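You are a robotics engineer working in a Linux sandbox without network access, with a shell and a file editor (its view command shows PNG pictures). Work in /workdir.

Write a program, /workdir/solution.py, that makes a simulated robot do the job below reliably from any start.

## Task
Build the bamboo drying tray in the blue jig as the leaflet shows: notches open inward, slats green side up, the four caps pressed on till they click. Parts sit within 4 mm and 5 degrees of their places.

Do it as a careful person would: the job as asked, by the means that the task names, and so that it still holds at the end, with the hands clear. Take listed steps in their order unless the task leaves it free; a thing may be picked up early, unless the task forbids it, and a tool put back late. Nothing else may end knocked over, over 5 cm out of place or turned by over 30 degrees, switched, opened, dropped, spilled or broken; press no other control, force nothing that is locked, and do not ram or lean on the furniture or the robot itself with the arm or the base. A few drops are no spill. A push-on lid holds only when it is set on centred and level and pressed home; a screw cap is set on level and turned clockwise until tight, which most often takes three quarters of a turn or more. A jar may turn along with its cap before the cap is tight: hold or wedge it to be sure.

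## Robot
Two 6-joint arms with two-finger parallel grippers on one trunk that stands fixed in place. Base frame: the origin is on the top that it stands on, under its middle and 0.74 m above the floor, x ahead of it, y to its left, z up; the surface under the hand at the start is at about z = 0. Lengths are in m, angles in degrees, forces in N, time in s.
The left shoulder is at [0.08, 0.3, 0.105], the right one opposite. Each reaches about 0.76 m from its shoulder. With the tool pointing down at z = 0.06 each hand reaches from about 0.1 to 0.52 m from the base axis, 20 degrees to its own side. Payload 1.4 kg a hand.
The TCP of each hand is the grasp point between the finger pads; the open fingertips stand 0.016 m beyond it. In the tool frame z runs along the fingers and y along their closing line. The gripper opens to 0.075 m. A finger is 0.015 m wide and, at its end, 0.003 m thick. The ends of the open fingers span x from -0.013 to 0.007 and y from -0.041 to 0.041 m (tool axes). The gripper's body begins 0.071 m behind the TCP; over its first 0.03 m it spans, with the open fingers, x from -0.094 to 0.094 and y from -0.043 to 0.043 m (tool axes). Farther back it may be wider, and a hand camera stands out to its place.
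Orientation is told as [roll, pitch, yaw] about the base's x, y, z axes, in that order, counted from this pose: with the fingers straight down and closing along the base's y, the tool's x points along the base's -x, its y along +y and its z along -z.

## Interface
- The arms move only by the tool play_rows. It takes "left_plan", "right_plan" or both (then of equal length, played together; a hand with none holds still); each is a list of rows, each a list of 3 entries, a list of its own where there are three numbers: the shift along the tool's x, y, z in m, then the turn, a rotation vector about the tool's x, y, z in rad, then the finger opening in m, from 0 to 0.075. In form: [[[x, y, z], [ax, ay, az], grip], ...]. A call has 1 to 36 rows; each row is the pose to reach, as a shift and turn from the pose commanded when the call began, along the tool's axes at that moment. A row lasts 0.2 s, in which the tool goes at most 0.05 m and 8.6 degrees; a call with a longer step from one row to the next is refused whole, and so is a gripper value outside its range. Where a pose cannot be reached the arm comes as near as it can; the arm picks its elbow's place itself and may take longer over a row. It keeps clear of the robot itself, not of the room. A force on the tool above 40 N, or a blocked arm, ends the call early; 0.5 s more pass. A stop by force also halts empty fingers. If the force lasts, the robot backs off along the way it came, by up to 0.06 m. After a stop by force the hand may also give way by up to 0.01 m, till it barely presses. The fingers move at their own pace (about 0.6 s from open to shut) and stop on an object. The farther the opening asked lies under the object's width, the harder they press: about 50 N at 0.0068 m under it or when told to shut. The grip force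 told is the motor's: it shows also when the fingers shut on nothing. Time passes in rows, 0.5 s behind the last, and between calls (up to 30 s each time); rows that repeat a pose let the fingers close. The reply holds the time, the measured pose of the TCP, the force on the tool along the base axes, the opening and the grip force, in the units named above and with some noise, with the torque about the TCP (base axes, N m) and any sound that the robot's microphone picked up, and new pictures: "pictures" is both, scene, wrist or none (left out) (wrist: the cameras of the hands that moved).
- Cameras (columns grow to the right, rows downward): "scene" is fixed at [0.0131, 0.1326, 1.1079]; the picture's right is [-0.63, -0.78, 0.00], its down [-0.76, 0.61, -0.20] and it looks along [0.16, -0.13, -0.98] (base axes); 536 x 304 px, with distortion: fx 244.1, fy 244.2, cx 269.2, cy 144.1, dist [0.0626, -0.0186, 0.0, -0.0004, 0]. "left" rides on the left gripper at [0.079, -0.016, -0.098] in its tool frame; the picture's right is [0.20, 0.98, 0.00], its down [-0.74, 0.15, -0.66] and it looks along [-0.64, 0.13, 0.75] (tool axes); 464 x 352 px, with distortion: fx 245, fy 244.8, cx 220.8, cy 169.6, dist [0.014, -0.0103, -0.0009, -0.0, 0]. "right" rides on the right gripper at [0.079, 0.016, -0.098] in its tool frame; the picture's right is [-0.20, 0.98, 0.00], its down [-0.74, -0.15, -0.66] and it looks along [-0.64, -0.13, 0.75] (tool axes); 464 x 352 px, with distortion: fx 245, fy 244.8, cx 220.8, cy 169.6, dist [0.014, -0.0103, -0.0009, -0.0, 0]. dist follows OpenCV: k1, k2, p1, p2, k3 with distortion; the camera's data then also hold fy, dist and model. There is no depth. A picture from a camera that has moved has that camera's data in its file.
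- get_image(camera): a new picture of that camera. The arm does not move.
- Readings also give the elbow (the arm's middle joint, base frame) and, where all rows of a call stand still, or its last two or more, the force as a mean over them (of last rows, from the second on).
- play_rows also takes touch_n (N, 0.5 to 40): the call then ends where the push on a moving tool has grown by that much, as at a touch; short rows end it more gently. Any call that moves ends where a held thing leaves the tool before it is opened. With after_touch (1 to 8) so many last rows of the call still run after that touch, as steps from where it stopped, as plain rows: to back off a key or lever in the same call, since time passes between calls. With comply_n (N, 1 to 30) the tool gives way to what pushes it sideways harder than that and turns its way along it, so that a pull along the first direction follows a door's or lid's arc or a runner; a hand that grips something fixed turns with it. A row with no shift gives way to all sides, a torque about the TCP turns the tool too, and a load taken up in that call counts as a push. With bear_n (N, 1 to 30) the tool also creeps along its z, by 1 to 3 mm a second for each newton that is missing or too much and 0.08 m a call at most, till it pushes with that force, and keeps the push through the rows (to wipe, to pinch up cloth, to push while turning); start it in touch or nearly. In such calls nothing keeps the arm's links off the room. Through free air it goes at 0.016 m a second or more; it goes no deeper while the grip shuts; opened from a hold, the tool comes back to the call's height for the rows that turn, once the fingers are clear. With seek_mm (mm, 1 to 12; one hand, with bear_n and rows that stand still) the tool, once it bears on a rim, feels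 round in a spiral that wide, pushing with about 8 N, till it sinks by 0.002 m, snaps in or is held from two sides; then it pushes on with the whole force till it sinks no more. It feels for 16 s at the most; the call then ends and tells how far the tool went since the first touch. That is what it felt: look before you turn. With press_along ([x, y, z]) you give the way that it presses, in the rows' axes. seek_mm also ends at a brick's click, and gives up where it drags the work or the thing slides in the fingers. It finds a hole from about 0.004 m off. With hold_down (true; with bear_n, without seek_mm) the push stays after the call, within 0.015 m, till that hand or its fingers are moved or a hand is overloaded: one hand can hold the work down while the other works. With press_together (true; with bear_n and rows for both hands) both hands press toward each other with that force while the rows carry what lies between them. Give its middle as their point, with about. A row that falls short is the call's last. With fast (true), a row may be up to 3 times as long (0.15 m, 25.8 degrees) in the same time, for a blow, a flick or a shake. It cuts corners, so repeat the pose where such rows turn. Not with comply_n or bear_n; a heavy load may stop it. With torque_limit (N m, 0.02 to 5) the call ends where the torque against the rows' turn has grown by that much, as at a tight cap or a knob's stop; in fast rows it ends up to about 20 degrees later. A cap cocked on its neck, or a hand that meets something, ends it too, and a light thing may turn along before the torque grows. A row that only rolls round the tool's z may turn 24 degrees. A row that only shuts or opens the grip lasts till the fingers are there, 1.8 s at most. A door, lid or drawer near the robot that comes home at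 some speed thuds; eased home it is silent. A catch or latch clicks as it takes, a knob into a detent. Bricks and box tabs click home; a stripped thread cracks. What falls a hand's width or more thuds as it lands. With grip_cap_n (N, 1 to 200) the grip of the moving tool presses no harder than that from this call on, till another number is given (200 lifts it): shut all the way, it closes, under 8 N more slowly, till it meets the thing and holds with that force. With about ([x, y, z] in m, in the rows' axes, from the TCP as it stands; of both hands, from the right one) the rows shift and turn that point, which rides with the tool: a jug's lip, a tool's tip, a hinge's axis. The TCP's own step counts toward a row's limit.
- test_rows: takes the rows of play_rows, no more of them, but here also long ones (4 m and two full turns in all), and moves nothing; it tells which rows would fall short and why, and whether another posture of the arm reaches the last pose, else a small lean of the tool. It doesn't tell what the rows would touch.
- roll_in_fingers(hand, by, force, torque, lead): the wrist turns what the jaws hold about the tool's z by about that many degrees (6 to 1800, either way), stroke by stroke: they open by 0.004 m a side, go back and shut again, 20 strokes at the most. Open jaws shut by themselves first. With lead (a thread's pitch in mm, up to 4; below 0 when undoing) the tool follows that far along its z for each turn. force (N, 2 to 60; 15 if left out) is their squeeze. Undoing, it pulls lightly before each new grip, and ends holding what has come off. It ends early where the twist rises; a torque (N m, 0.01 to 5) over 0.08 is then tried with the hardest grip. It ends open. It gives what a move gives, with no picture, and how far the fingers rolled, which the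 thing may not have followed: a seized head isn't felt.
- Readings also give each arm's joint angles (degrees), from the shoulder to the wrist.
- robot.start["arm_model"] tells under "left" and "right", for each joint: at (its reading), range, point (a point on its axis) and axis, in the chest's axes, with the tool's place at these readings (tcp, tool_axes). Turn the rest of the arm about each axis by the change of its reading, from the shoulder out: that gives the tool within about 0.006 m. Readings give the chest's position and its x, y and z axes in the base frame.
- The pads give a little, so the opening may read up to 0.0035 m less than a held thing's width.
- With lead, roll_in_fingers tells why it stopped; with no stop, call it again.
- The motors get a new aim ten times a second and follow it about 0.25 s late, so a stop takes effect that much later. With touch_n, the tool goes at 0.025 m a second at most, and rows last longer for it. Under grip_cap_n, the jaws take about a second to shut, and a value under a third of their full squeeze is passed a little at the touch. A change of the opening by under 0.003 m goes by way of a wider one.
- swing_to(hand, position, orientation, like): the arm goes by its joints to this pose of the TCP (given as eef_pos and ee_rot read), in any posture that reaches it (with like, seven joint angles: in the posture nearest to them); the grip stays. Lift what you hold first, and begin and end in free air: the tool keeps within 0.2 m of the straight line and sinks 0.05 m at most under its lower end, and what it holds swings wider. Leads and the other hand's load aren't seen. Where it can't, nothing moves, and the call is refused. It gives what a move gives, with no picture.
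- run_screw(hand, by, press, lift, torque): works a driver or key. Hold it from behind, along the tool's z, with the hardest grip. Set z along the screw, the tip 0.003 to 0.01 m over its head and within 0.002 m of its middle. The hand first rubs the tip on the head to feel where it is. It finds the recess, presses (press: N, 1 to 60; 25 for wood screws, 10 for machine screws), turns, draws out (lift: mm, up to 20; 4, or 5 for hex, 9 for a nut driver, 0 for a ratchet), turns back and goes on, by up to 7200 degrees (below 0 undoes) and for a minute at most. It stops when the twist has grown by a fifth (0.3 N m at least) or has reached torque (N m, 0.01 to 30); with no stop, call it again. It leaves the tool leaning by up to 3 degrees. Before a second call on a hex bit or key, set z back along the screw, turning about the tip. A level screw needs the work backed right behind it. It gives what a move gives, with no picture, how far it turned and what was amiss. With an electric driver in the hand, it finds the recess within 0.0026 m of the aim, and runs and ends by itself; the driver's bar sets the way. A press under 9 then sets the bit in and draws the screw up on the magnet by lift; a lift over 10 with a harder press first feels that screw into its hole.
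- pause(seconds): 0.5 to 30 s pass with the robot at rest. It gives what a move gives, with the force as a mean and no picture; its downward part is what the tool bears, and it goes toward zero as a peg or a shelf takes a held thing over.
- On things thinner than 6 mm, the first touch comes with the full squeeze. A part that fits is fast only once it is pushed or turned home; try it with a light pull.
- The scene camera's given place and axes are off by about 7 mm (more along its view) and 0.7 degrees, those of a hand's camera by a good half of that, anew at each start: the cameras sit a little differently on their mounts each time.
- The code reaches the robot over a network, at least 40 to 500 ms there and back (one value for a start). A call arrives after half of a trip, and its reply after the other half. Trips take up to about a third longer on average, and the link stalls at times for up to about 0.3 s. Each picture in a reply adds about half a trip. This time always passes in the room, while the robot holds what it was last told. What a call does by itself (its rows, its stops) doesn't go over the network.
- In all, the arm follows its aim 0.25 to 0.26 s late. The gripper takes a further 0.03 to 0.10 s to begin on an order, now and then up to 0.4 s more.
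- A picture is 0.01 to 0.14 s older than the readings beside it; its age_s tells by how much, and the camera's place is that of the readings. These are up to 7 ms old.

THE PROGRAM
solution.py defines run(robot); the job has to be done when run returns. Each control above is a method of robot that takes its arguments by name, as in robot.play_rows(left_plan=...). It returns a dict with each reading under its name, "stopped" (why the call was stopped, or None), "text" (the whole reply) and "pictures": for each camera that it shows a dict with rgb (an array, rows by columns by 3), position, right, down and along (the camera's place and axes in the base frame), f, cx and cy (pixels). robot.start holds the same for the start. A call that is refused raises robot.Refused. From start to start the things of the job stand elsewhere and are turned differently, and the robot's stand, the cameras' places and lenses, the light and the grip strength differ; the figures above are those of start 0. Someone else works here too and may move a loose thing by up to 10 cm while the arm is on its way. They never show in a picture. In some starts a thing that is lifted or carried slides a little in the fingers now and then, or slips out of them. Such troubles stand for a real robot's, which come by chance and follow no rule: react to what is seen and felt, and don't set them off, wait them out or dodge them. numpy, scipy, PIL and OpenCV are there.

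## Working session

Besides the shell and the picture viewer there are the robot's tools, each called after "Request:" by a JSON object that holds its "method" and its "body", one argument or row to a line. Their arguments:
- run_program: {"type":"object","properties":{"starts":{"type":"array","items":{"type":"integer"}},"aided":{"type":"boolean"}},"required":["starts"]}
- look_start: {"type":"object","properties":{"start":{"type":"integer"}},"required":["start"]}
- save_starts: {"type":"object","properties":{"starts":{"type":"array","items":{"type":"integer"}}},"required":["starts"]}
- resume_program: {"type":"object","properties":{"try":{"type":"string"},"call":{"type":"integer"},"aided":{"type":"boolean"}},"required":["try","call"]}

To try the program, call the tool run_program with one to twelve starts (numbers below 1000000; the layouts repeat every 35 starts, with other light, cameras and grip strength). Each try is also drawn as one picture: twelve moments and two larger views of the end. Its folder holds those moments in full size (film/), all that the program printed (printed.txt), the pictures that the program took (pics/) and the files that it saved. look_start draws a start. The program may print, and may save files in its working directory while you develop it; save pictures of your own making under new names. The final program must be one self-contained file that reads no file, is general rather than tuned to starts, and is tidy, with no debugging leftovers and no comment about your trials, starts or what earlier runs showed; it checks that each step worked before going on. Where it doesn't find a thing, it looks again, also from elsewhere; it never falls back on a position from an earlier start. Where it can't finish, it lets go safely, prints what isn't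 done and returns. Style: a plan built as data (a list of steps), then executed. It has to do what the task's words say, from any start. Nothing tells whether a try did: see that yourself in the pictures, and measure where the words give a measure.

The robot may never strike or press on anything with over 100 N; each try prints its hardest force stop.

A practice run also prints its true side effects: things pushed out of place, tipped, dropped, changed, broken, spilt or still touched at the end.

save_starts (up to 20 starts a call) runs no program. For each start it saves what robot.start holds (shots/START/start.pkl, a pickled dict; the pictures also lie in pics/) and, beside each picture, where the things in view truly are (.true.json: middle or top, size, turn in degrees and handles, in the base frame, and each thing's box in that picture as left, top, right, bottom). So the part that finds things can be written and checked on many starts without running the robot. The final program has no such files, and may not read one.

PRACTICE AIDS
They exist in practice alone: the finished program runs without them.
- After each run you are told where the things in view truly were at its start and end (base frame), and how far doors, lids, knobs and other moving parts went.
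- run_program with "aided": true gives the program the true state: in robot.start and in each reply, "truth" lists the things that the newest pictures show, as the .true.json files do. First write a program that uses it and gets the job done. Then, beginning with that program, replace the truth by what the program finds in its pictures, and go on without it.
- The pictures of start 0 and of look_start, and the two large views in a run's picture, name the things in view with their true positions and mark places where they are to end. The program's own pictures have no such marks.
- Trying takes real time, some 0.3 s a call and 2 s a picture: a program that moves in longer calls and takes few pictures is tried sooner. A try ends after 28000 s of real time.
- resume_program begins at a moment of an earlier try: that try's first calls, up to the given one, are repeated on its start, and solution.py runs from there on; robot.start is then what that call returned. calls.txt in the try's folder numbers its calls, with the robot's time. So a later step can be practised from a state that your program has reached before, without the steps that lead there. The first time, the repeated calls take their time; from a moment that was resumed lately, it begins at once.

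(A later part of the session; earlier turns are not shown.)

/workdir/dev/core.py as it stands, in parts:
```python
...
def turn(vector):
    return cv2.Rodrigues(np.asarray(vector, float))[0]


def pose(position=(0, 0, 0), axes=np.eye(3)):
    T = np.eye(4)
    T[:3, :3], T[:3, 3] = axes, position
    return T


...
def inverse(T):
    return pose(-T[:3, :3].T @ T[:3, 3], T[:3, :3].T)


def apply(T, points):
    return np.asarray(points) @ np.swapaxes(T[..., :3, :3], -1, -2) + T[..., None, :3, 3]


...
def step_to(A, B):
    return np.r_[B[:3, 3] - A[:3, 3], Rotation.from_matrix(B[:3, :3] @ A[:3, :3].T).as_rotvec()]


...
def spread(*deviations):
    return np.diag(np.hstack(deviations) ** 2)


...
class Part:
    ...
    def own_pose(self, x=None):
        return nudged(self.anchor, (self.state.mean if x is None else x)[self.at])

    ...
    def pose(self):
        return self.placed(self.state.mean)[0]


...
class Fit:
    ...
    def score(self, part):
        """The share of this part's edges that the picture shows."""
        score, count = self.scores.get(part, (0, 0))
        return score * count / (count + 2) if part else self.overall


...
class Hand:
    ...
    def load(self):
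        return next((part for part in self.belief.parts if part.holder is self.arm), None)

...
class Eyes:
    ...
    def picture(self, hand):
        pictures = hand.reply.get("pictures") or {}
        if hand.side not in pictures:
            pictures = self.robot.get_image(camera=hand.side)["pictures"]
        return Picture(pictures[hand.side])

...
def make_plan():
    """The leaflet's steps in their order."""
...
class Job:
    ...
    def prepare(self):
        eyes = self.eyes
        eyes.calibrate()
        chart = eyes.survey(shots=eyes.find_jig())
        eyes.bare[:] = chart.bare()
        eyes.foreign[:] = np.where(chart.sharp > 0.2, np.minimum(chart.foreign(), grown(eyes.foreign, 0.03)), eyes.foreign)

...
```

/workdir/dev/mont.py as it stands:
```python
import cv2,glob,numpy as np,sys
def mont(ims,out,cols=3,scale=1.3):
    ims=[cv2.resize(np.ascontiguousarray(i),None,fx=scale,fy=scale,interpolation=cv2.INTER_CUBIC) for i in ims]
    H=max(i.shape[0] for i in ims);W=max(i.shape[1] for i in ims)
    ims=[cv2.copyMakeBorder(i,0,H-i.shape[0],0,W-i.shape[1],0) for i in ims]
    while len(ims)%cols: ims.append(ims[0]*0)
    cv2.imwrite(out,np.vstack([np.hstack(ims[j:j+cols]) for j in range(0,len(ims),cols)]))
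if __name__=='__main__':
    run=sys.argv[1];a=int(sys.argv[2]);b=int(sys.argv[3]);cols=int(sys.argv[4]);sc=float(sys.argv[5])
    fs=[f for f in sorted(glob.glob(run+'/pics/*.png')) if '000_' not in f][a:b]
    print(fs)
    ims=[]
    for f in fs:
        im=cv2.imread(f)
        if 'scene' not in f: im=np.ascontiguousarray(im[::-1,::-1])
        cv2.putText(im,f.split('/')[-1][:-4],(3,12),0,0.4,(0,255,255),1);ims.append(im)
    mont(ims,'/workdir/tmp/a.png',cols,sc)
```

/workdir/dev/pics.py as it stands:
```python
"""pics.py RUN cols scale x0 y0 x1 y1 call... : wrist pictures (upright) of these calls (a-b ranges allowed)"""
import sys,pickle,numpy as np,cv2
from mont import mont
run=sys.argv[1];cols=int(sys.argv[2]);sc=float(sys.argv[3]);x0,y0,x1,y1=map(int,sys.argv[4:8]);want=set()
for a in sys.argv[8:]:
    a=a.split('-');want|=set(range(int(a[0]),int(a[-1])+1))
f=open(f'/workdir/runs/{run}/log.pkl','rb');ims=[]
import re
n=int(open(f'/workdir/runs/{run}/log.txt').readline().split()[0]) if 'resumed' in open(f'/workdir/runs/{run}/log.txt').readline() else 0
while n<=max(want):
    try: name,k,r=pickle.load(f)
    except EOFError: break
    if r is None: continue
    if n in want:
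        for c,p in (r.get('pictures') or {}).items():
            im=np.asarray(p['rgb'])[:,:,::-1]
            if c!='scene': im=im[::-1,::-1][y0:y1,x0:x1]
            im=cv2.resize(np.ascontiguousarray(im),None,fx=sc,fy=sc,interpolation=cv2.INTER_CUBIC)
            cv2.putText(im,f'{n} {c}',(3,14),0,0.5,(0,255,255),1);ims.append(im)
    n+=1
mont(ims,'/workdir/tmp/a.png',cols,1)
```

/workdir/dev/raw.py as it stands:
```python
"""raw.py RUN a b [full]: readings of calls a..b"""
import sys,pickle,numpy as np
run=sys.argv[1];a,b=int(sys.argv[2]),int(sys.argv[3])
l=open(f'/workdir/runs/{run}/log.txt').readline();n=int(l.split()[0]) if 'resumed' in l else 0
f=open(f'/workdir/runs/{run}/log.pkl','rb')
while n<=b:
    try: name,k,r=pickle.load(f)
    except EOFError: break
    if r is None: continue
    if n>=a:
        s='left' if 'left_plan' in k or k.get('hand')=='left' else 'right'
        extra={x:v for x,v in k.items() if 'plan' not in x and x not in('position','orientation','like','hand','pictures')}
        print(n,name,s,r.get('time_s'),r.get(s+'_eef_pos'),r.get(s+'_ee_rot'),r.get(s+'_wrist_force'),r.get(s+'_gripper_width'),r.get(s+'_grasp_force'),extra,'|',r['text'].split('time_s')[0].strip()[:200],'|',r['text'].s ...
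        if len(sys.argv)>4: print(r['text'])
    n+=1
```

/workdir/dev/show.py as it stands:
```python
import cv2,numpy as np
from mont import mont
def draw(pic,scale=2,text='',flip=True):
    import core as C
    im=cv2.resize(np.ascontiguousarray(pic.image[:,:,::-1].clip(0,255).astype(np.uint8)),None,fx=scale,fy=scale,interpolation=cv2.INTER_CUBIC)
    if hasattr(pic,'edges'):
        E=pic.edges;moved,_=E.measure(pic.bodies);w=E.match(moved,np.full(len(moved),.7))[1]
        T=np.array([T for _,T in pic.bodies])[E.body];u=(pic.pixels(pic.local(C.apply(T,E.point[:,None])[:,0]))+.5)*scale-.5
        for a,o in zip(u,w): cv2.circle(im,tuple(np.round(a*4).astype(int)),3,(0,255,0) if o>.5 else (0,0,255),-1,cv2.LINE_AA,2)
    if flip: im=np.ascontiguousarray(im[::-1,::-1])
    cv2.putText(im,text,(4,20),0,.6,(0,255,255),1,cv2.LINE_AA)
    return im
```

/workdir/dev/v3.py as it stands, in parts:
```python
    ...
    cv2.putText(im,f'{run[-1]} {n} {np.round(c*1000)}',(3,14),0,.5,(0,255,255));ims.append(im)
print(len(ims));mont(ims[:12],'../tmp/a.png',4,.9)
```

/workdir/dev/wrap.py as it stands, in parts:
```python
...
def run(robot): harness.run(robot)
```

View /workdir/tmp/a.png

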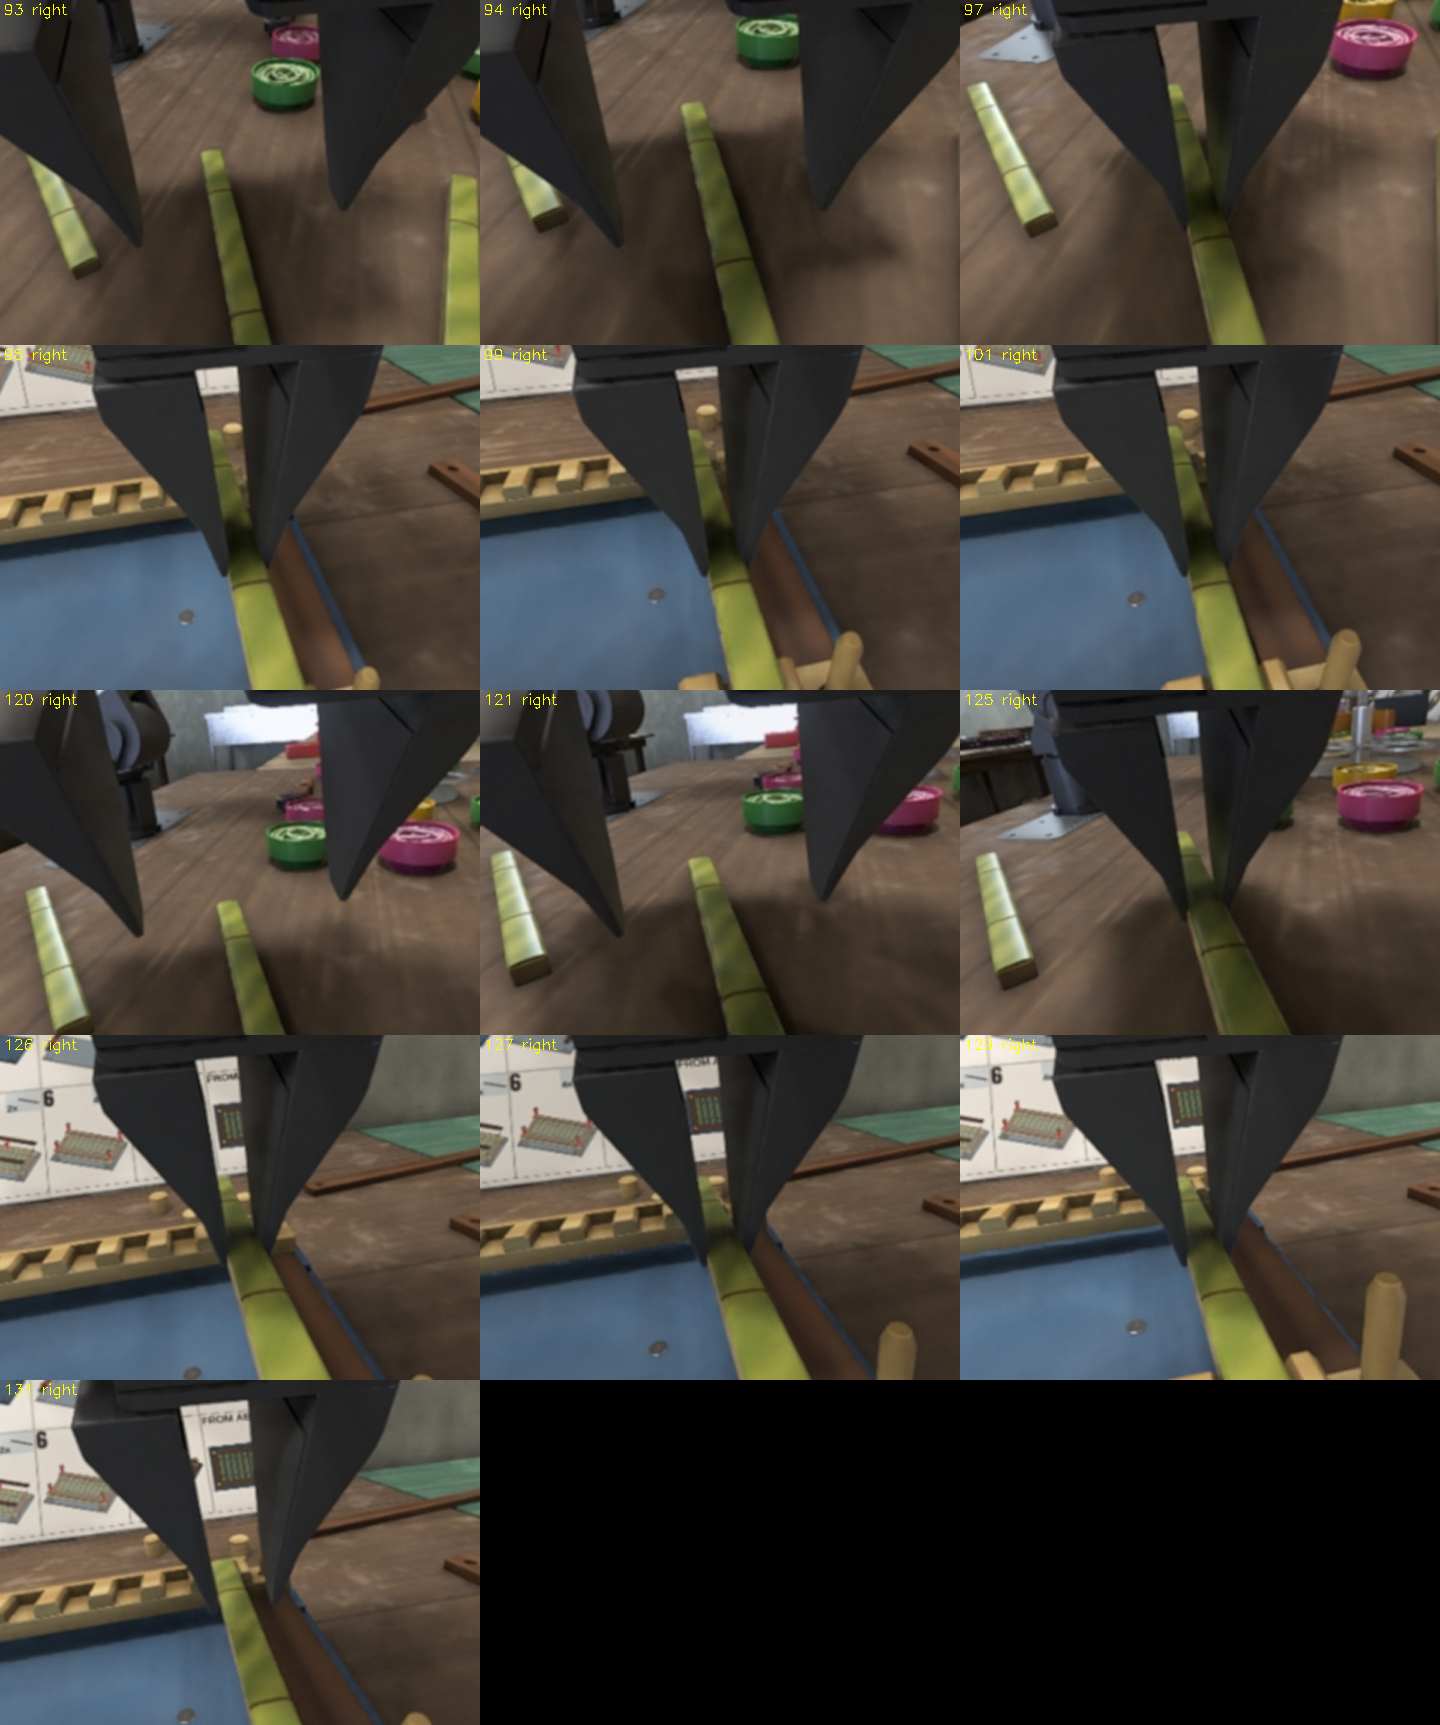

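```bash
cd /workdir && awk '$1>=194 && $1<=201' runs/012_start20/log.txt | cut -c1-140; python3 dev/raw.py 012_start20 196 201 | cut -c1-150; echo; awk '$1>=225 && $1<=232' runs/012_start11/log.txt | cut -c1-140;python3 dev/raw.py 012_start11 228 232| cut -c1-150; echo; awk '$1>=405 && $1<=412' runs/012_start11/log.txt | cut -c1-140;python3 dev/raw.py 012_start11 407 412| cut -c1-150; echo;  awk '$1>=166 && $1<=172' runs/012_start11/log.txt | cut -c1-140; awk '$1>=211 && $1<=215' runs/012_start11/log.txt | cut -c1-140
```

```text
 195    915  1264|    look 0.90 [0.93] 287
 196    921  1268|    settle [ 0.07  0.12 -0.63  0.42 -0.23 -0.07] [0.4 0.4 1.7]
 196    921  1269|    look 0.90 [0.91] 290
 197    925  1272|    settle [-0.03 -0.3   0.8  -0.62  0.02  0.02] [-0.3 -0.5 -1. ]
 197    925  1272|   at grasp [-0.3 -0.5 -1.   0.  -0.  -0. ]
 198    926  1273|   width 0.0119
 199    929  1277|    STOP stopped in row 9 (right hand): the held thing left the tool; the commanded pose is now the measured one  : [[1.0,
 200    930  1277| TROUBLE the right arm was stopped: stopped in row 9 (right hand): the held thing left the tool; the commanded pose is now
196 play_rows right 920.6 [0.4268, 0.0268, 0.0344] [0.4, -11.3, 84.6] [1.0, 0.5, -0.5] 0.0727 0.1 {} |  | : [[1.0, 0.0, 0.0], [0.0, 1.0, 0.0], [0.0, 0
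197 play_rows right 924.6 [0.4268, 0.0257, 0.0202] [0.6, -11.4, 84.4] [-2.5, -3.5, -1.0] 0.0727 0.1 {} |  | : [[1.0, 0.0, 0.0], [0.0, 1.0, 0.0], [0.0,
198 play_rows right 926.5 [0.4279, 0.0264, 0.0228] [0.4, -11.6, 84.4] [0.4, 0.2, 0.6] 0.0119 50.5 {} |  | : [[1.0, 0.0, 0.0], [0.0, 1.0, 0.0], [0.0, 0
199 play_rows right 929.0 [0.4296, 0.0274, 0.052] [-0.2, -12.3, 84.5] [8.1, 6.2, 3.2] 0.0 38.2 {} |  | stopped in row 9 (right hand): the held thing l
200 swing_to right 930.0 [0.4294, 0.0273, 0.053] [-0.2, -12.3, 84.5] [-3.7, -4.0, -1.8] 0.0 38.6 {} |  | : [[1.0, 0.0, 0.0], [0.0, 1.0, 0.0], [0.0, 0.
201 play_rows right 931.6 [0.4298, 0.0279, 0.0555] [-0.4, -12.5, 84.6] [-3.3, -3.9, -1.6] 0.0079 0.0 {} |  | : [[1.0, 0.0, 0.0], [0.0, 1.0, 0.0], [0.0

 226   1029  1448|    look 0.80 [0.89] 179
 227   1034  1453|    settle [ 0.03  0.16 -0.13 -0.06 -0.07  0.13] [ 0.8 -0.3  0. ]
 227   1034  1453|    look 0.78 [0.87] 176
 228   1038  1457|    settle [ 0.03 -0.19 -0.13 -0.02 -0.06 -0.12] [ 1.  -0.4  1.5]
 228   1038  1457|   at grasp [ 1.  -0.4  1.5 -0.2 -0.3  0.1]
 229   1040  1460|   width 0.0119
 230   1043  1466|    look 0.82 [0.83] 137
 230   1043  1466|    in hand [-0.2 -0.2 -0.5 -0.1 -0.3 -0.3]
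 231   1045  1470|    STOP stopped in row 8 (right hand): the held thing left the tool; the commanded pose is now the measured one  : [[1.0,
 232   1046  1471| TROUBLE the right arm was stopped: stopped in row 8 (right hand): the held thing left the tool; the commanded pose is now
228 play_rows right 1038.5 [0.3188, -0.3938, 0.0625] [-1.4, -8.6, 1.8] [1.0, 0.4, 0.8] 0.0733 0.1 {} |  | : [[1.0, 0.0, 0.0], [0.0, 1.0, 0.0], [0.0, 0
229 play_rows right 1040.3 [0.3188, -0.3941, 0.0633] [-1.5, -8.7, 1.8] [0.6, -0.3, 2.5] 0.0119 52.3 {} |  | : [[1.0, 0.0, 0.0], [0.0, 1.0, 0.0], [0.0,
230 play_rows right 1042.7 [0.318, -0.3934, 0.0835] [-1.3, -8.1, 1.8] [0.0, -0.6, -1.8] 0.0119 52.1 {} |  | : [[1.0, 0.0, 0.0], [0.0, 1.0, 0.0], [0.0,
231 play_rows right 1045.1 [0.3116, -0.3574, 0.1041] [-1.1, -8.6, 1.9] [-1.1, 0.0, -1.3] 0.0003 36.8 {} |  | stopped in row 8 (right hand): the held t
232 swing_to right 1045.9 [0.3116, -0.3574, 0.1041] [-1.0, -8.6, 1.9] [-0.3, 0.8, 0.9] 0.0003 36.2 {} |  | : [[1.0, 0.0, 0.0], [0.0, 1.0, 0.0], [0.0, 

 405   1792  2549|    look 0.84 [0.77] 304
 406   1797  2555|    settle [ 0.15 -0.06 -0.19 -0.22 -0.14  0.25] [ 1.6 -0.7  0.2]
 406   1797  2555|    look 0.82 [0.76] 339
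 407   1801  2559|    settle [-0.11  0.23 -0.24 -0.03  0.12  0.07] [ 0.9 -0.2  0.3]
 407   1801  2559|   at grasp [ 0.9 -0.2  0.3  0.1 -0.1 -0.2]
 408   1803  2562|   width 0.0116
 409   1806  2566|    look 0.85 [0.89] 180
 409   1806  2566|    in hand [ 0.1 -0.1 -0.6  0.   0.1  0.1]
 410   1808  2570|    STOP stopped in row 8 (right hand): the held thing left the tool; the commanded pose is now the measured one  : [[1.0,
 411   1809  2571| TROUBLE the right arm was stopped: stopped in row 8 (right hand): the held thing left the tool; the commanded pose is now
407 play_rows right 1801.2 [0.1766, -0.3418, 0.0165] [-1.9, -0.3, -79.2] [0.6, -0.3, 0.5] 0.0728 0.0 {} |  | : [[1.0, 0.0, 0.0], [0.0, 1.0, 0.0], [0.0
408 play_rows right 1803.2 [0.1766, -0.342, 0.0166] [-1.8, -0.3, -79.1] [1.0, -0.8, 1.9] 0.0116 51.7 {} |  | : [[1.0, 0.0, 0.0], [0.0, 1.0, 0.0], [0.0
409 play_rows right 1805.7 [0.176, -0.341, 0.039] [-2.2, 0.0, -79.1] [0.1, 0.5, -1.8] 0.0116 52.2 {} |  | : [[1.0, 0.0, 0.0], [0.0, 1.0, 0.0], [0.0, 0
410 play_rows right 1808.2 [0.1774, -0.3407, 0.1019] [-2.1, -0.1, -78.9] [0.3, 0.1, 0.0] 0.0 40.2 {} |  | stopped in row 8 (right hand): the held thin
411 swing_to right 1809.0 [0.1774, -0.3406, 0.1019] [-2.1, -0.1, -78.8] [-0.2, 0.5, 0.6] 0.0 40.2 {} |  | : [[1.0, 0.0, 0.0], [0.0, 1.0, 0.0], [0.0, 0
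412 play_rows right 1810.4 [0.1775, -0.3406, 0.1019] [-2.1, -0.1, -78.8] [-1.3, 0.9, -0.8] 0.0082 0.0 {} |  | : [[1.0, 0.0, 0.0], [0.0, 1.0, 0.0], [0.

 166    735   982|    look 0.81 [0.9] 288
 167    740   987|    settle [-0.03  0.07  0.11  0.03  0.01  0.01] [-0.5 -1.  -0.5]
 167    740   987|    look 0.78 [0.87] 273
 168    744   990|    settle [-0.15 -0.06 -0.34  0.2   0.   -0.27] [0.9 0.8 1.8]
 168    744   990|   at grasp [ 0.9  0.8  1.8  0.2 -0.1  0.1]
 169    746   992|   width 0.0118
 170    749   996|    look 0.74 [0.82] 174
 170    749   996|    in hand [ 0.2  0.1 -0.6  0.1  0.1 -0.1]
 172    758  1013|    look 0.80 [0.24, 0.36] 133
 172    758  1013| TROUBLE the slat is no longer seen in the hand
 211    950  1339|    look 0.84 [0.84] 145
 212    955  1345|    settle [-0.13 -0.12 -0.23 -0.18  0.15 -0.05] [ 2.4 -0.9  2.5]
 212    955  1346|    look 0.83 [0.73] 194
 213    959  1350|    settle [ 0.06  0.05 -0.27  0.19 -0.19  0.08] [ 0.8 -0.4  1.1]
 213    959  1350|   at grasp [ 0.8 -0.4  1.1 -0.1 -0.  -0.1]
 214    961  1353|   width 0.0119
 215    964  1359|    look 0.68 [0.21, 0.26] 204
 215    964  1359| TROUBLE the slat is no longer seen in the hand
```

```bash
cd /workdir && awk '$1>=86 && $1<=110' runs/012_start2/log.txt | cut -c1-140; cd dev; python3 pics.py 012_start2 4 0.8 0 0 464 352 86-102
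```

```text
  86    420   548|    look 0.75 [0.69, 0.69] 463
  87    425   555|    settle [-0.01 -0.48 -0.03 -0.08  0.16  0.1 ] [0.5 0.7 1.9]
  87    425   555|    look 0.74 [0.66, 0.65] 483
  88    430   561|    settle [ 0.02 -0.26 -0.38  0.04  0.21  0.05] [1.8 1.5 2.6]
  88    430   561|   at grasp [ 1.8  1.5  2.6  0.4 -0.5 -0. ]
  89    432   564|    settle [ 0.13 -0.5  -0.32  0.16  0.09  0.06] [1.6 1.6 3.2]
  89    432   564|   at grasp again [ 1.6  1.6  0.7  0.3 -0.6  0.1]
  90    434   566|   width 0.0216
  91    437   573|    look 0.74 [0.63, 0.63] 462
  91    437   573|    in hand [ 0.6 -0.1 -0.3 -0.  -0.1 -0. ]
  92    445   589|    look 0.71 [0.64, 0.64] 464
  92    445   589|    in hand [ 0.2  0.  -0.2 -0.  -0.  -0. ]
  93    451   604|    settle [-0.17 -2.02 -0.89  1.44 -0.3  -0.11] [ 1.  -1.8 19.5]
  93    451   605|    look 0.72 [0.63, 0.63] 453
  93    451   605|    in hand [ 0.   0.  -0.1 -0.  -0.3  0. ]
  93    451   605|   down 0 [[2.3, -1.1, 18.1], [1.9, -1.1, 18.8]]
  95    456   616|    settle [0.01 0.31 0.17 0.01 0.15 0.1 ] [-1.4  0.1 -3.7]
  95    456   618|    look 0.61 [0.26, 0.31] 513
  95    456   618| TROUBLE the rail is not where it was laid down
  97    461   622|    settle [-0.07 -0.35  0.23  0.    0.07 -0.16] [-0.7 -0.5  1.7]
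 107    514   711|   trial rail 0.38 [ 0.162 -0.114  0.   ] True True
 107    514   711|   trial rail 0.37 [ 0.171 -0.114  0.   ] True True
 107    514   711|   trial rail 0.32 [ 0.162 -0.114  0.   ] True True
 107    514   711|   trial rail 0.22 [0.008 0.546 0.   ] True True
 107    514   711|   trial rail 0.19 [0.008 0.546 0.   ] True True
 107    514   711|   trial rail 0.14 [ 0.116 -0.152  0.028] True True
 107    514   711|   trial rail 0.13 [ 0.116 -0.152  0.028] True True
 107    514   711|   trial rail 0.06 [0.264 0.388 0.01 ] True True
 107    514   711|   trial rail 0.06 [0.264 0.388 0.01 ] True True
 107    514   718|   trial cap 0.58 [ 0.188 -0.212  0.   ] True True
 107    514   718|   trial cap 0.2 [ 0.19  -0.106  0.   ] True True
 107    514   718|   trial cap 0.11 [0.002 0.548 0.   ] True True
 107    514   718|   trial cap 0.03 [0.072 0.154 0.012] True True
 107    514   718|   trial cap 0.03 [-0.078 -0.138  0.026] False True
 107    514   718|   trial cap 0.02 [-0.118 -0.18   0.   ] True True
 107    514   718|   trial cap 0.0 [0.266 0.418 0.01 ] True True
```

View /workdir/tmp/a.png

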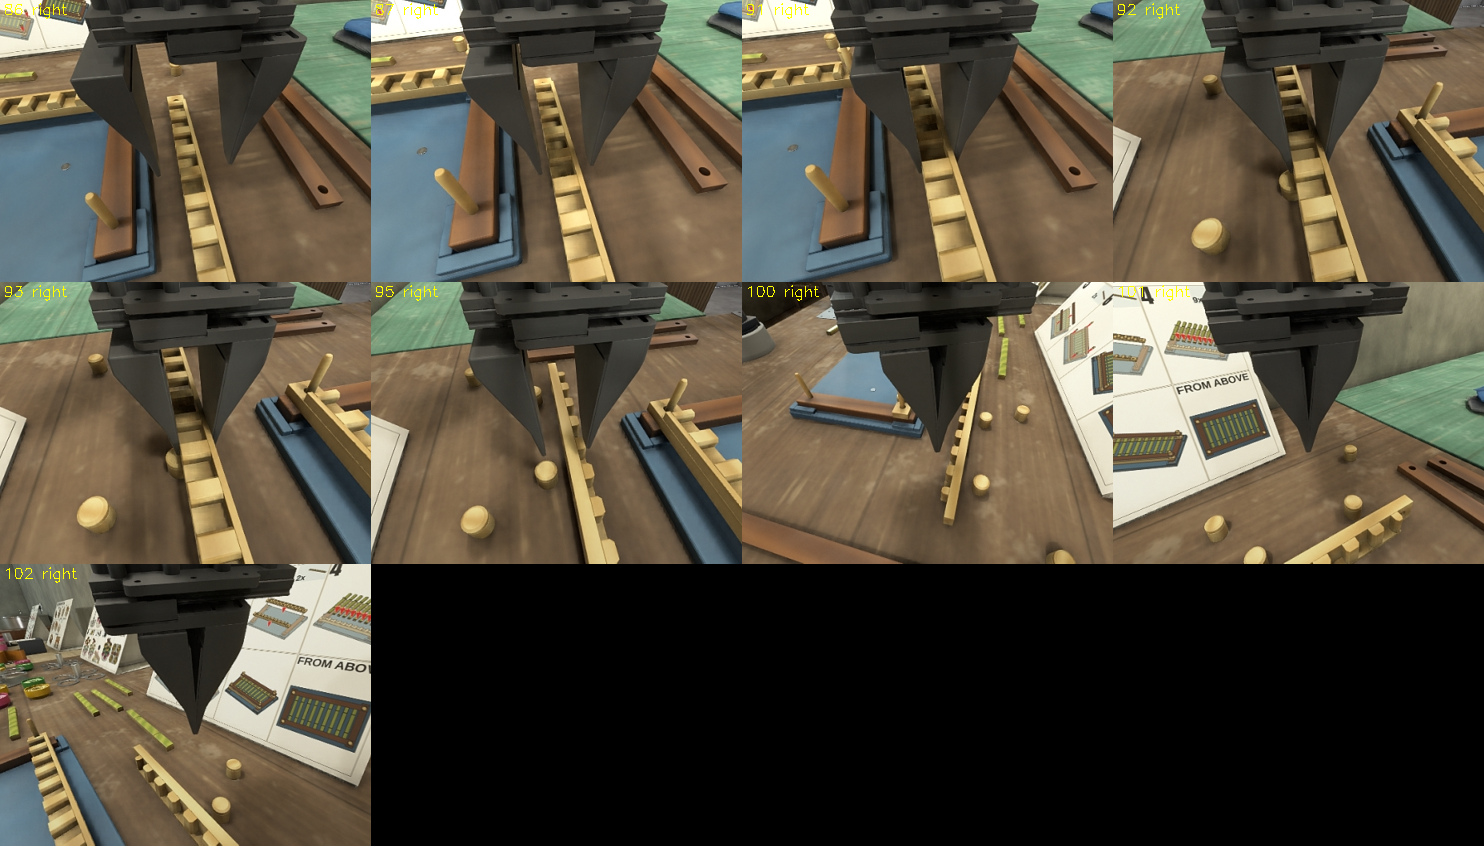

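```bash
cd /workdir/dev; python3 pics.py 012_start11 4 0.8 0 0 464 352 170-176 211-218 233-236 409-418
```

```text
(no output)
```

View /workdir/tmp/a.png

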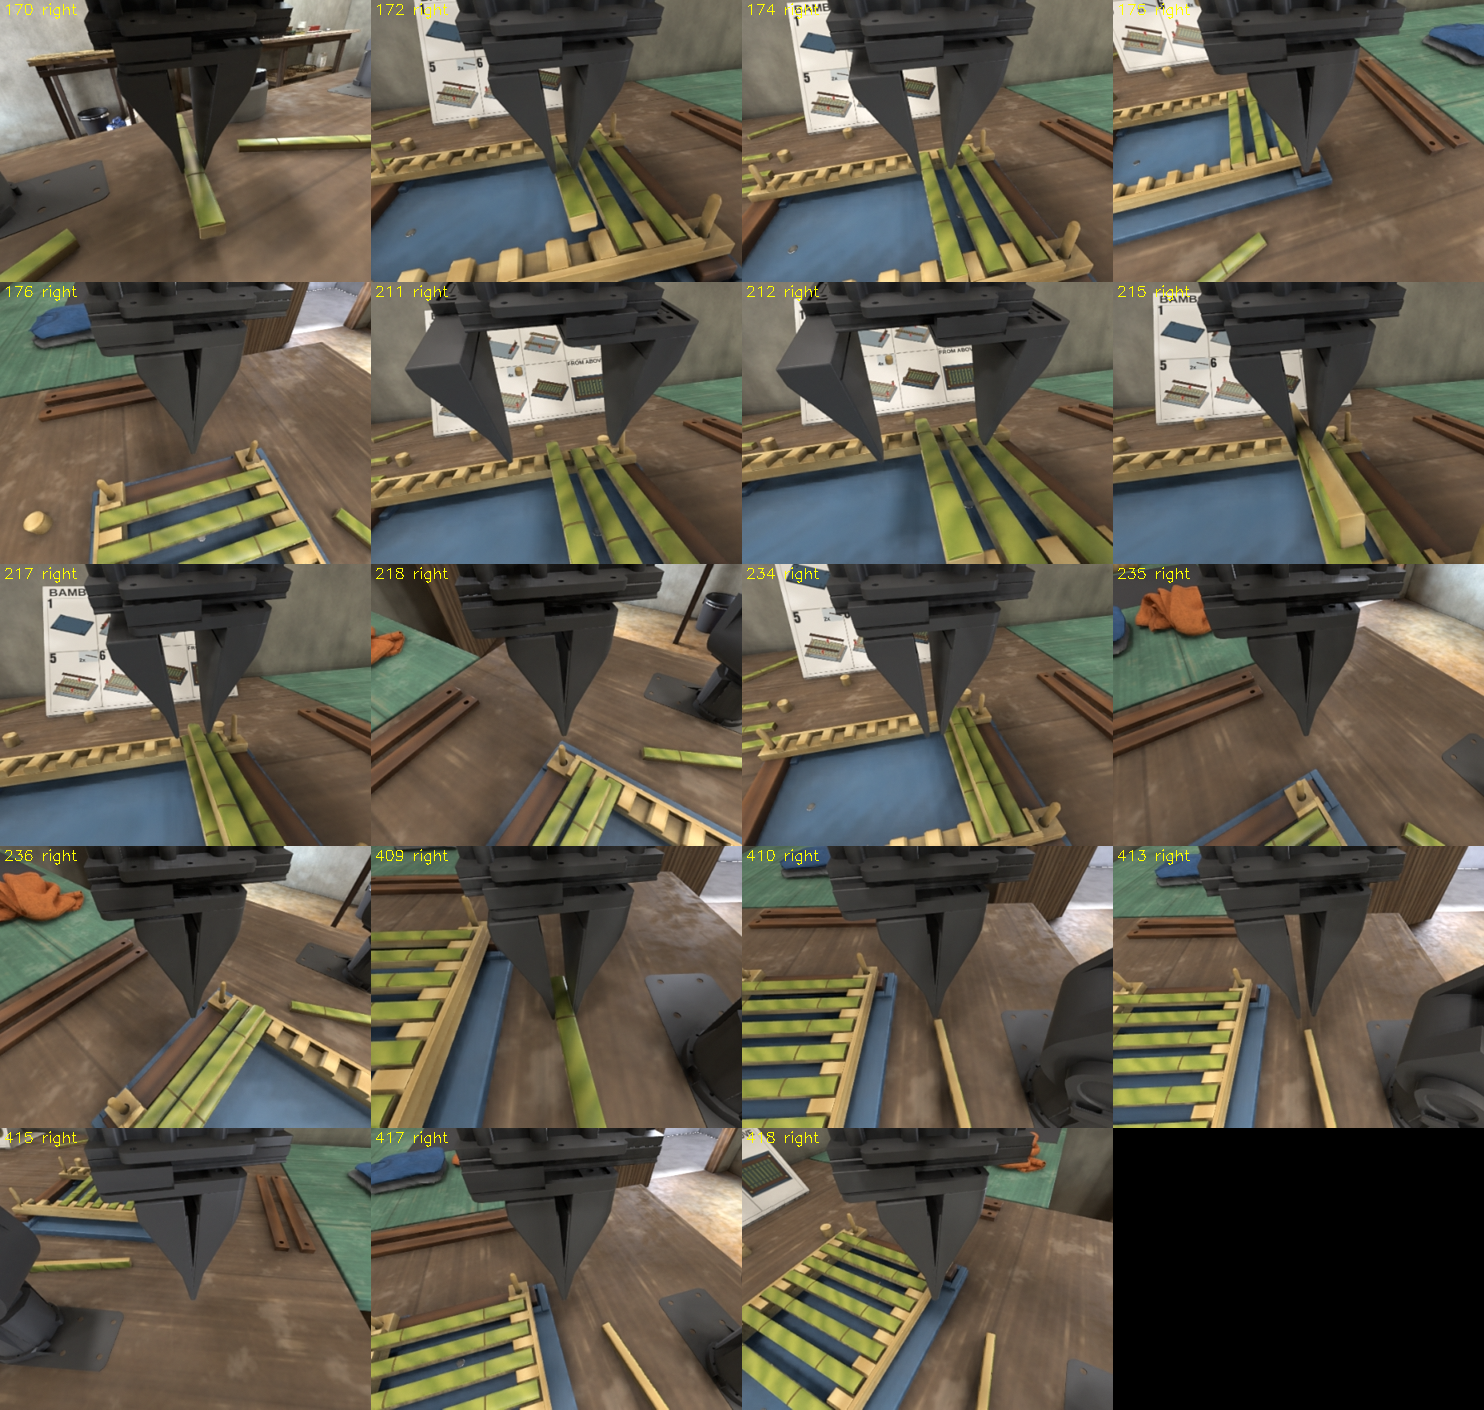

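```bash
cd /workdir/dev; cat replay.py; cat > at.py <<'E'
"""at(run,N): the job as it stood at the look after call N (replayed from the last checkpoint with the run's own core)"""
import sys,glob,pickle,importlib.util,os
os.environ['OPENBLAS_NUM_THREADS']='1'
import numpy as np
class End(Exception): pass
class Refused(Exception): pass
def calls(run):
    l=open(f'/workdir/runs/{run}/log.txt').readline();n=int(l.split()[0]) if 'resumed' in l else 0
    f=open(f'/workdir/runs/{run}/log.pkl','rb')
    while True:
        try: name,k,r=pickle.load(f)
        except EOFError: return
        if r is not None: yield n,name,k,r;n+=1
class R:
    Refused=Refused
    def __init__(s,run,n0,stop):
        s.it=calls(run);s.n=n0;s.stop=stop
        for n,_,_,r in s.it:
            if n==0 or not hasattr(s,'start'): s.start=r
            if n>=n0: break
    def __getattr__(s,name):
        if name.startswith('_') or name=='start': raise AttributeError(name)
        def f(**k):
            if s.n>=s.stop: raise End
            s.n,nm,k0,r=next(s.it)
            assert nm==name,(s.n,nm,name)
            return r
        return f
def core_of(run):
    sp=importlib.util.spec_from_file_location('core',f'/workdir/runs/{run}/core_used.py');C=importlib.util.module_from_spec(sp);sys.modules['core']=C;sp.loader.exec_module(C);return C
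def at(run,N,C=None,method='look'):
    C=C or core_of(run);C.log=lambda *a:None
    cks=[(int(os.path.basename(f).split('_')[2][4:]),f) for f in glob.glob(f'/workdir/runs/{run}/ckpt_*')]
    n0,fn=max([c for c in cks if c[0]<N],default=(0,None));r=R(run,n0,N+(method!='look')*999)
    class U(pickle.Unpickler):
        def persistent_load(s,i): return r
    got=[];cls=C.Eyes if hasattr(C.Eyes,method) else C.Job;orig=getattr(cls,method)
    def look(self,*a,**k):
        if r.n>=N: got.append((a,k));raise End
        return orig(self,*a,**k)
    setattr(cls,method,look)
    try:
        if fn: job=U(open(fn,'rb')).load();job.run(C.make_plan()[int(os.path.basename(fn).split('_')[1]):])
        else: job=C.Job(r);job.prepare();job.run(C.make_plan())
    except End: pass
    setattr(cls,method,orig)
    return C,job,got[0] if got else None
E
cat > q4.py <<'E'
from at import *
import time
C=core_of('012_start11')
from show import *
ims=[]
for N in (172,215):
    C,job,((hand,part,doubts),_)=at('012_start11',N,C)
    T0=part.own_pose();res=[];t=time.time()
    for pitch in range(-30,31,6):
      for dx in (-8,0,8):
        part.put(C.pose(C.PAD+[dx*1e-3,0,0])@C.pose(axes=C.turn((0,pitch*C.DEG,0)))@C.pose(-C.PAD)@T0,C.spread(np.array([4,.3,3])*C.MM,np.array([.4,3,.4])*C.DEG),hand.arm)
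        p=job.eyes.picture(hand);f=job.belief.fit(hand.arm,p)
        T=part.own_pose(f.mean);d=C.step_to(T0,T);pad=C.apply(T@C.inverse(T0),[C.PAD])[0]-C.PAD
        res.append((f.score(part),pitch,dx,np.round(pad*1e3,1),np.round(d[3:]/C.DEG,1),p))
    res.sort(key=lambda r:-r[0]);print(N,time.time()-t)
    for r in res[:8]: print(r[:5])
    ims.append(draw(res[0][5],2))
mont(ims,'../tmp/a.png',2,.8)
E
python3 q4.py
```

```text
import os;os.environ['OPENBLAS_NUM_THREADS']='1'
import kin,importlib.util,sys,numpy as np
np.set_printoptions(precision=3,suppress=True,linewidth=200)
class End(BaseException): pass
class Replay:
    class Refused(Exception): pass
    def __init__(s,run,upto=10**9):
        s.L=[l for l in kin.load(f'/workdir/runs/{run}/log.pkl') if l[2] is not None];s.start=s.L[0][2];s.n=0;s.upto=upto
    def note(s,*a,**k): pass
    def __getattr__(s,name):
        def g(**k):
            if s.n+1>=len(s.L) or s.n>=s.upto: raise End()
            s.n+=1;assert s.L[s.n][0]==name,(s.n,name,s.L[s.n][0]);return s.L[s.n][2]
        return g
def used(run):
    sp=importlib.util.spec_from_file_location('core',f'/workdir/runs/{run}/core_used.py');m=importlib.util.module_from_spec(sp);sys.modules['core']=m;sp.loader.exec_module(m);return m
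172 17.346340894699097
(np.float64(0.6194485303870602), 12, 0, array([ 1.2, -0.2,  6.2]), array([-0.1, 12. , -0.3]))
(np.float64(0.6185574836940017), 6, 0, array([ 0.6, -0.1,  6.1]), array([-0.1, 11.2, -0.5]))
(np.float64(0.5547837761421667), 18, 8, array([ 2.8, -0.1,  5.3]), array([ 0.1, 13.4,  0. ]))
(np.float64(0.4458368846258662), 12, 8, array([ 7.4, -0.3,  2.5]), array([-0.1, 11.9, -0.3]))
(np.float64(0.43428323620606), 0, -8, array([-4.1, -0.1,  2.5]), array([-0.1,  2.8, -0.5]))
(np.float64(0.4277509685486212), 6, 8, array([ 9.2, -0.2,  1.2]), array([-0.2, 10.6, -0.5]))
(np.float64(0.37330499967623143), 6, -8, array([-3.4,  0. ,  4.9]), array([-0.1,  7.1, -0.3]))
(np.float64(0.32981223933919174), -6, -8, array([-6.9, -0.1,  0.7]), array([-0.1, -2.6, -0.4]))
215 13.648844480514526
(np.float64(0.4696068458805846), 30, -8, array([-7.9, -0.1,  4.3]), array([-0. , 31.7, -0. ]))
(np.float64(0.30655978471046674), 30, 0, array([-0.7, -0. , -1.1]), array([-0.1, 29.2, -0.1]))
(np.float64(0.2703789380823764), 18, -8, array([-9.2,  0. ,  0.8]), array([ 0. , 19.1, -0. ]))
(np.float64(0.26448502471414115), -6, -8, array([-8.8, -0.1, -0.9]), array([-0.1, -4.7, -0.1]))
(np.float64(0.2600417982941373), 0, -8, array([-7.4, -0. , -1.6]), array([ 0. , -2.3,  0.1]))
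(np.float64(0.23884091800126311), 6, 0, array([0.4, 0.1, 0.3]), array([0.1, 4.5, 0.2]))
(np.float64(0.23399596892458135), 30, 8, array([ 7.7, -0.1,  0.4]), array([-0. , 30.7, -0. ]))
(np.float64(0.22862923337061428), 12, -8, array([-8.2, -0. , -0.2]), array([-0. , 13.3, -0. ]))
```

View /workdir/tmp/a.png

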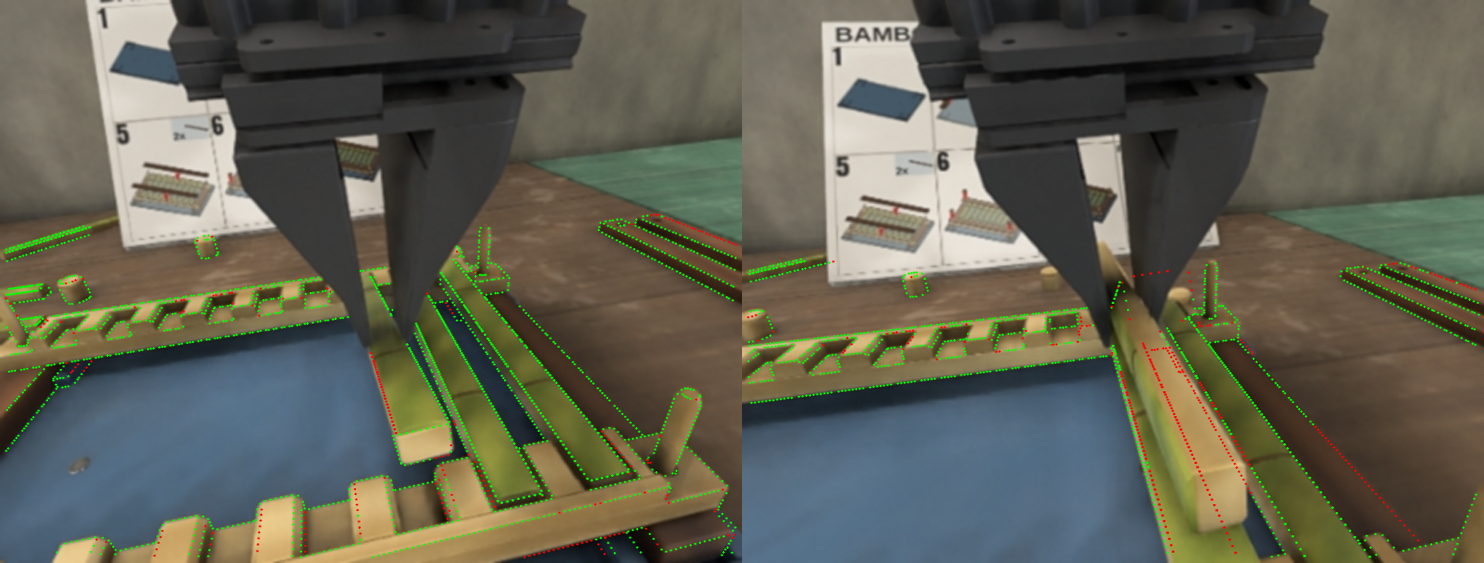

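```bash
cd /workdir; python3 dev/raw.py 012_start11 213 216 | cut -c1-120; awk '$1>=173 && $1<=216' runs/012_start11/log.txt | grep -v "settle\|look\|trial cap" | cut -c1-130 | head -70; awk '$1>=99 && $1<=112' runs/012_start11/log.txt | grep -v "settle" | cut -c1-130
```

```text
213 play_rows right 959.2 [0.3415, -0.3659, 0.0524] [-1.7, -26.4, 3.6] [1.1, -0.4, -0.7] 0.0727 0.0 {} |  | : [[1.0, 0.0
214 play_rows right 961.0 [0.3433, -0.381, 0.0543] [-5.3, -26.8, 3.7] [0.7, -3.4, 0.8] 0.0119 51.7 {} |  | : [[1.0, 0.0,
215 play_rows right 963.7 [0.3421, -0.3803, 0.0744] [-5.0, -26.2, 3.5] [-0.1, 0.1, -3.1] 0.0119 51.8 {} |  | : [[1.0, 0.
216 play_rows right 966.0 [0.3422, -0.3801, 0.0758] [-5.1, -26.5, 3.6] [-0.4, 0.4, -2.3] 0.0198 0.1 {} |  | : [[1.0, 0.0
 181    797  1077|   trial slat 0.77 [ 0.    -0.054  0.036] True True
 181    797  1077|   trial slat 0.76 [ 0.001 -0.054  0.036] False False
 181    797  1077|   trial slat 0.76 [ 0.001 -0.054  0.036] False False
 181    797  1077|   trial slat 0.1 [-0.002 -0.078  0.046] True False
 181    797  1080| the slat at x = +0.000, y = -0.054 of the jig: right cost 2.9 tilt 20 at -0.026 swing 0 opening 0.022 final Tru
 184    832  1112|   at grasp [ 1.7 -0.3  1.9  0.1 -0.4 -0. ]
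 185    834  1115|   width 0.0118
 186    836  1121|    in hand [ 2.9  0.1 -6.7 -0.3  1.8 -0.4]
 187    840  1129|    in hand [ 0.3  0.1 -0.4 -0.1  0.1  0. ]
 188    845  1138|    in hand [ 0.4  0.  -0.3 -0.1 -0.1  0.1]
 188    845  1138|   miss [[0.2, 0.3, 11.1], [0.2, 0.6, 11.5]]
 189    851  1150|    in hand [-0.   0.  -0.2 -0.1 -0.2  0.1]
 189    851  1150|   down 0 [[8.0, -0.9, 4.0], [7.8, -0.9, 10.6]]
 190    856  1161|    in hand [ 0.1  0.  -0.2 -0.  -0.1  0. ]
 190    856  1161|   miss [[-0.0, -0.0, 10.5], [-0.0, 0.0, 10.8]]
 191    861  1170|    in hand [-0.1  0.  -0.1 -0.1 -0.3  0.1]
 191    861  1170|   down 0 [[7.2, -0.8, 4.4], [7.1, -1.4, 10.4]]
 192    866  1181|    in hand [ 0.1  0.  -0.2 -0.  -0.1  0. ]
 192    866  1181|   miss [[-0.4, 0.0, 10.7], [-0.4, 0.5, 10.7]]
 193    871  1192|    in hand [-0.1  0.  -0.  -0.1 -0.3  0. ]
 193    871  1192|   down 0 [[7.2, -0.5, 3.8], [7.1, -1.2, 10.2]]
 194    876  1206|    in hand [ 1.   0.4 -2.2  0.3  0.5  0.3]
 194    876  1206|   miss [[-2.2, 1.3, 12.9], [-2.2, -0.2, 11.3]]
 195    881  1212|   miss [[0.2, -0.3, 12.3], [0.2, -0.8, 12.3]]
 196    885  1216|   miss [[-0.2, 0.3, 11.5], [-0.2, 0.4, 11.6]]
 197    889  1226|    in hand [-0.   0.1 -0.5 -0.1 -1.1 -0. ]
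 197    889  1226|   down 0 [[6.0, 0.4, 2.9], [5.8, 0.2, 10.9]]
 198    894  1239|    in hand [-0.1  0.  -0.1  0.1 -0.2 -0. ]
 198    894  1239|   miss [[1.1, 0.2, 9.9], [1.1, 0.3, 11.0]]
 199    899  1246|   miss [[-0.3, 0.3, 10.9], [-0.3, 0.3, 11.0]]
 200    903  1255|    in hand [ 0.2 -0.1  0.2 -0.  -0.4  0.1]
 200    903  1255|   down 0 [[4.7, 0.5, 3.9], [4.6, -0.8, 9.0]]
 201    908  1264|    in hand [-0.  -0.   0.   0.1 -0.1  0.1]
 201    908  1264|   miss [[-1.8, 0.2, 10.3], [-1.8, 0.4, 9.3]]
 202    912  1268|   miss [[-0.1, 0.2, 10.8], [-0.1, -0.2, 10.4]]
 203    917  1278|    in hand [-0.1 -0.1  0.1 -0.1 -0.3  0.1]
 203    917  1278|   down 0 [[4.2, 0.6, 4.1], [4.2, 0.1, 8.4]]
 204    922  1286|    in hand [-0.1 -0.  -0.   0.  -0.1  0.1]
 204    922  1286|   miss [[-1.3, -0.1, 10.6], [-1.3, -0.2, 10.1]]
 205    926  1291|   miss [[-0.5, 0.3, 11.0], [-0.5, 0.5, 10.4]]
 206    930  1303|    in hand [-0.  -0.1  0.1 -0.1 -0.2  0. ]
 206    930  1303|   down 0 [[4.5, 0.6, 4.0], [4.5, -0.0, 8.4]]
 207    934  1311|    in hand [-0.1  0.  -0.  -0.  -0.   0. ]
 208    940  1323|    in hand [ 0.1 -0.  -0.2 -0.1  0.6 -0.1]
 208    940  1323|   down 0 [[3.0, -1.4, 9.8], [3.0, -0.9, 11.8]]
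 210    945  1333| the slat at x = +0.000, y = -0.054 of the jig: right cost 3.9 tilt 28 at -0.009 swing 0 opening 0.073 final Tru
 213    959  1350|   at grasp [ 0.8 -0.4  1.1 -0.1 -0.  -0.1]
 214    961  1353|   width 0.0119
 215    964  1359| TROUBLE the slat is no longer seen in the hand
  99    454   618|    look 0.90 [0.92] 278
 100    459   624|    look 0.90 [0.9] 279
 101    463   628|   at grasp [ 1.   1.   2.   0.2 -0.4 -0.2]
 102    465   631|   at grasp again [ 1.2  1.7  1.   0.5 -0.3 -0.1]
 103    467   633|   width 0.0117
 104    470   638|    look 0.88 [0.85] 180
 104    470   638|    in hand [-0.4  0.  -0.5 -0.   0.2 -0.2]
 105    477   649|    look 0.77 [0.32, 0.65] 152
 105    477   649|    in hand [ 2.8  0.2  3.  -0.   7.6  0.1]
 106    482   658|    look 0.79 [0.67, 0.67] 148
 106    482   658|    in hand [-0.2 -0.   0.1 -0.1 -0.1  0.1]
 106    482   658|   miss [[0.0, -0.3, 11.0], [0.0, -1.2, 11.2]]
 107    486   665|   miss [[-0.3, -0.1, 10.9], [-0.3, -0.6, 10.6]]
 108    491   675|    look 0.69 [0.68, 0.68] 145
 108    491   675|    in hand [-0.1 -0.   0.2 -0.1 -0.2  0.1]
 108    491   675|   down 0 [[7.0, -1.9, 3.2], [6.9, -1.8, 8.9]]
 109    496   684|    look 0.74 [0.72] 139
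 109    496   684|    in hand [-0.  -0.   0.1 -0.  -0.1  0. ]
 109    496   684|   miss [[-2.7, 1.6, 10.2], [-2.7, 1.4, 8.9]]
 110    500   690|   miss [[-0.5, 0.5, 10.4], [-0.5, 0.8, 10.1]]
 111    504   695|   miss [[-0.6, -0.6, 11.4], [-0.6, -0.8, 11.1]]
 112    508   706|    look 0.69 [0.66, 0.69] 144
 112    508   706|    in hand [-0.2 -0.   0.1 -0.  -0.2  0. ]
 112    508   706|   down 0 [[6.9, -2.2, 3.2], [6.8, -2.1, 8.8]]
```

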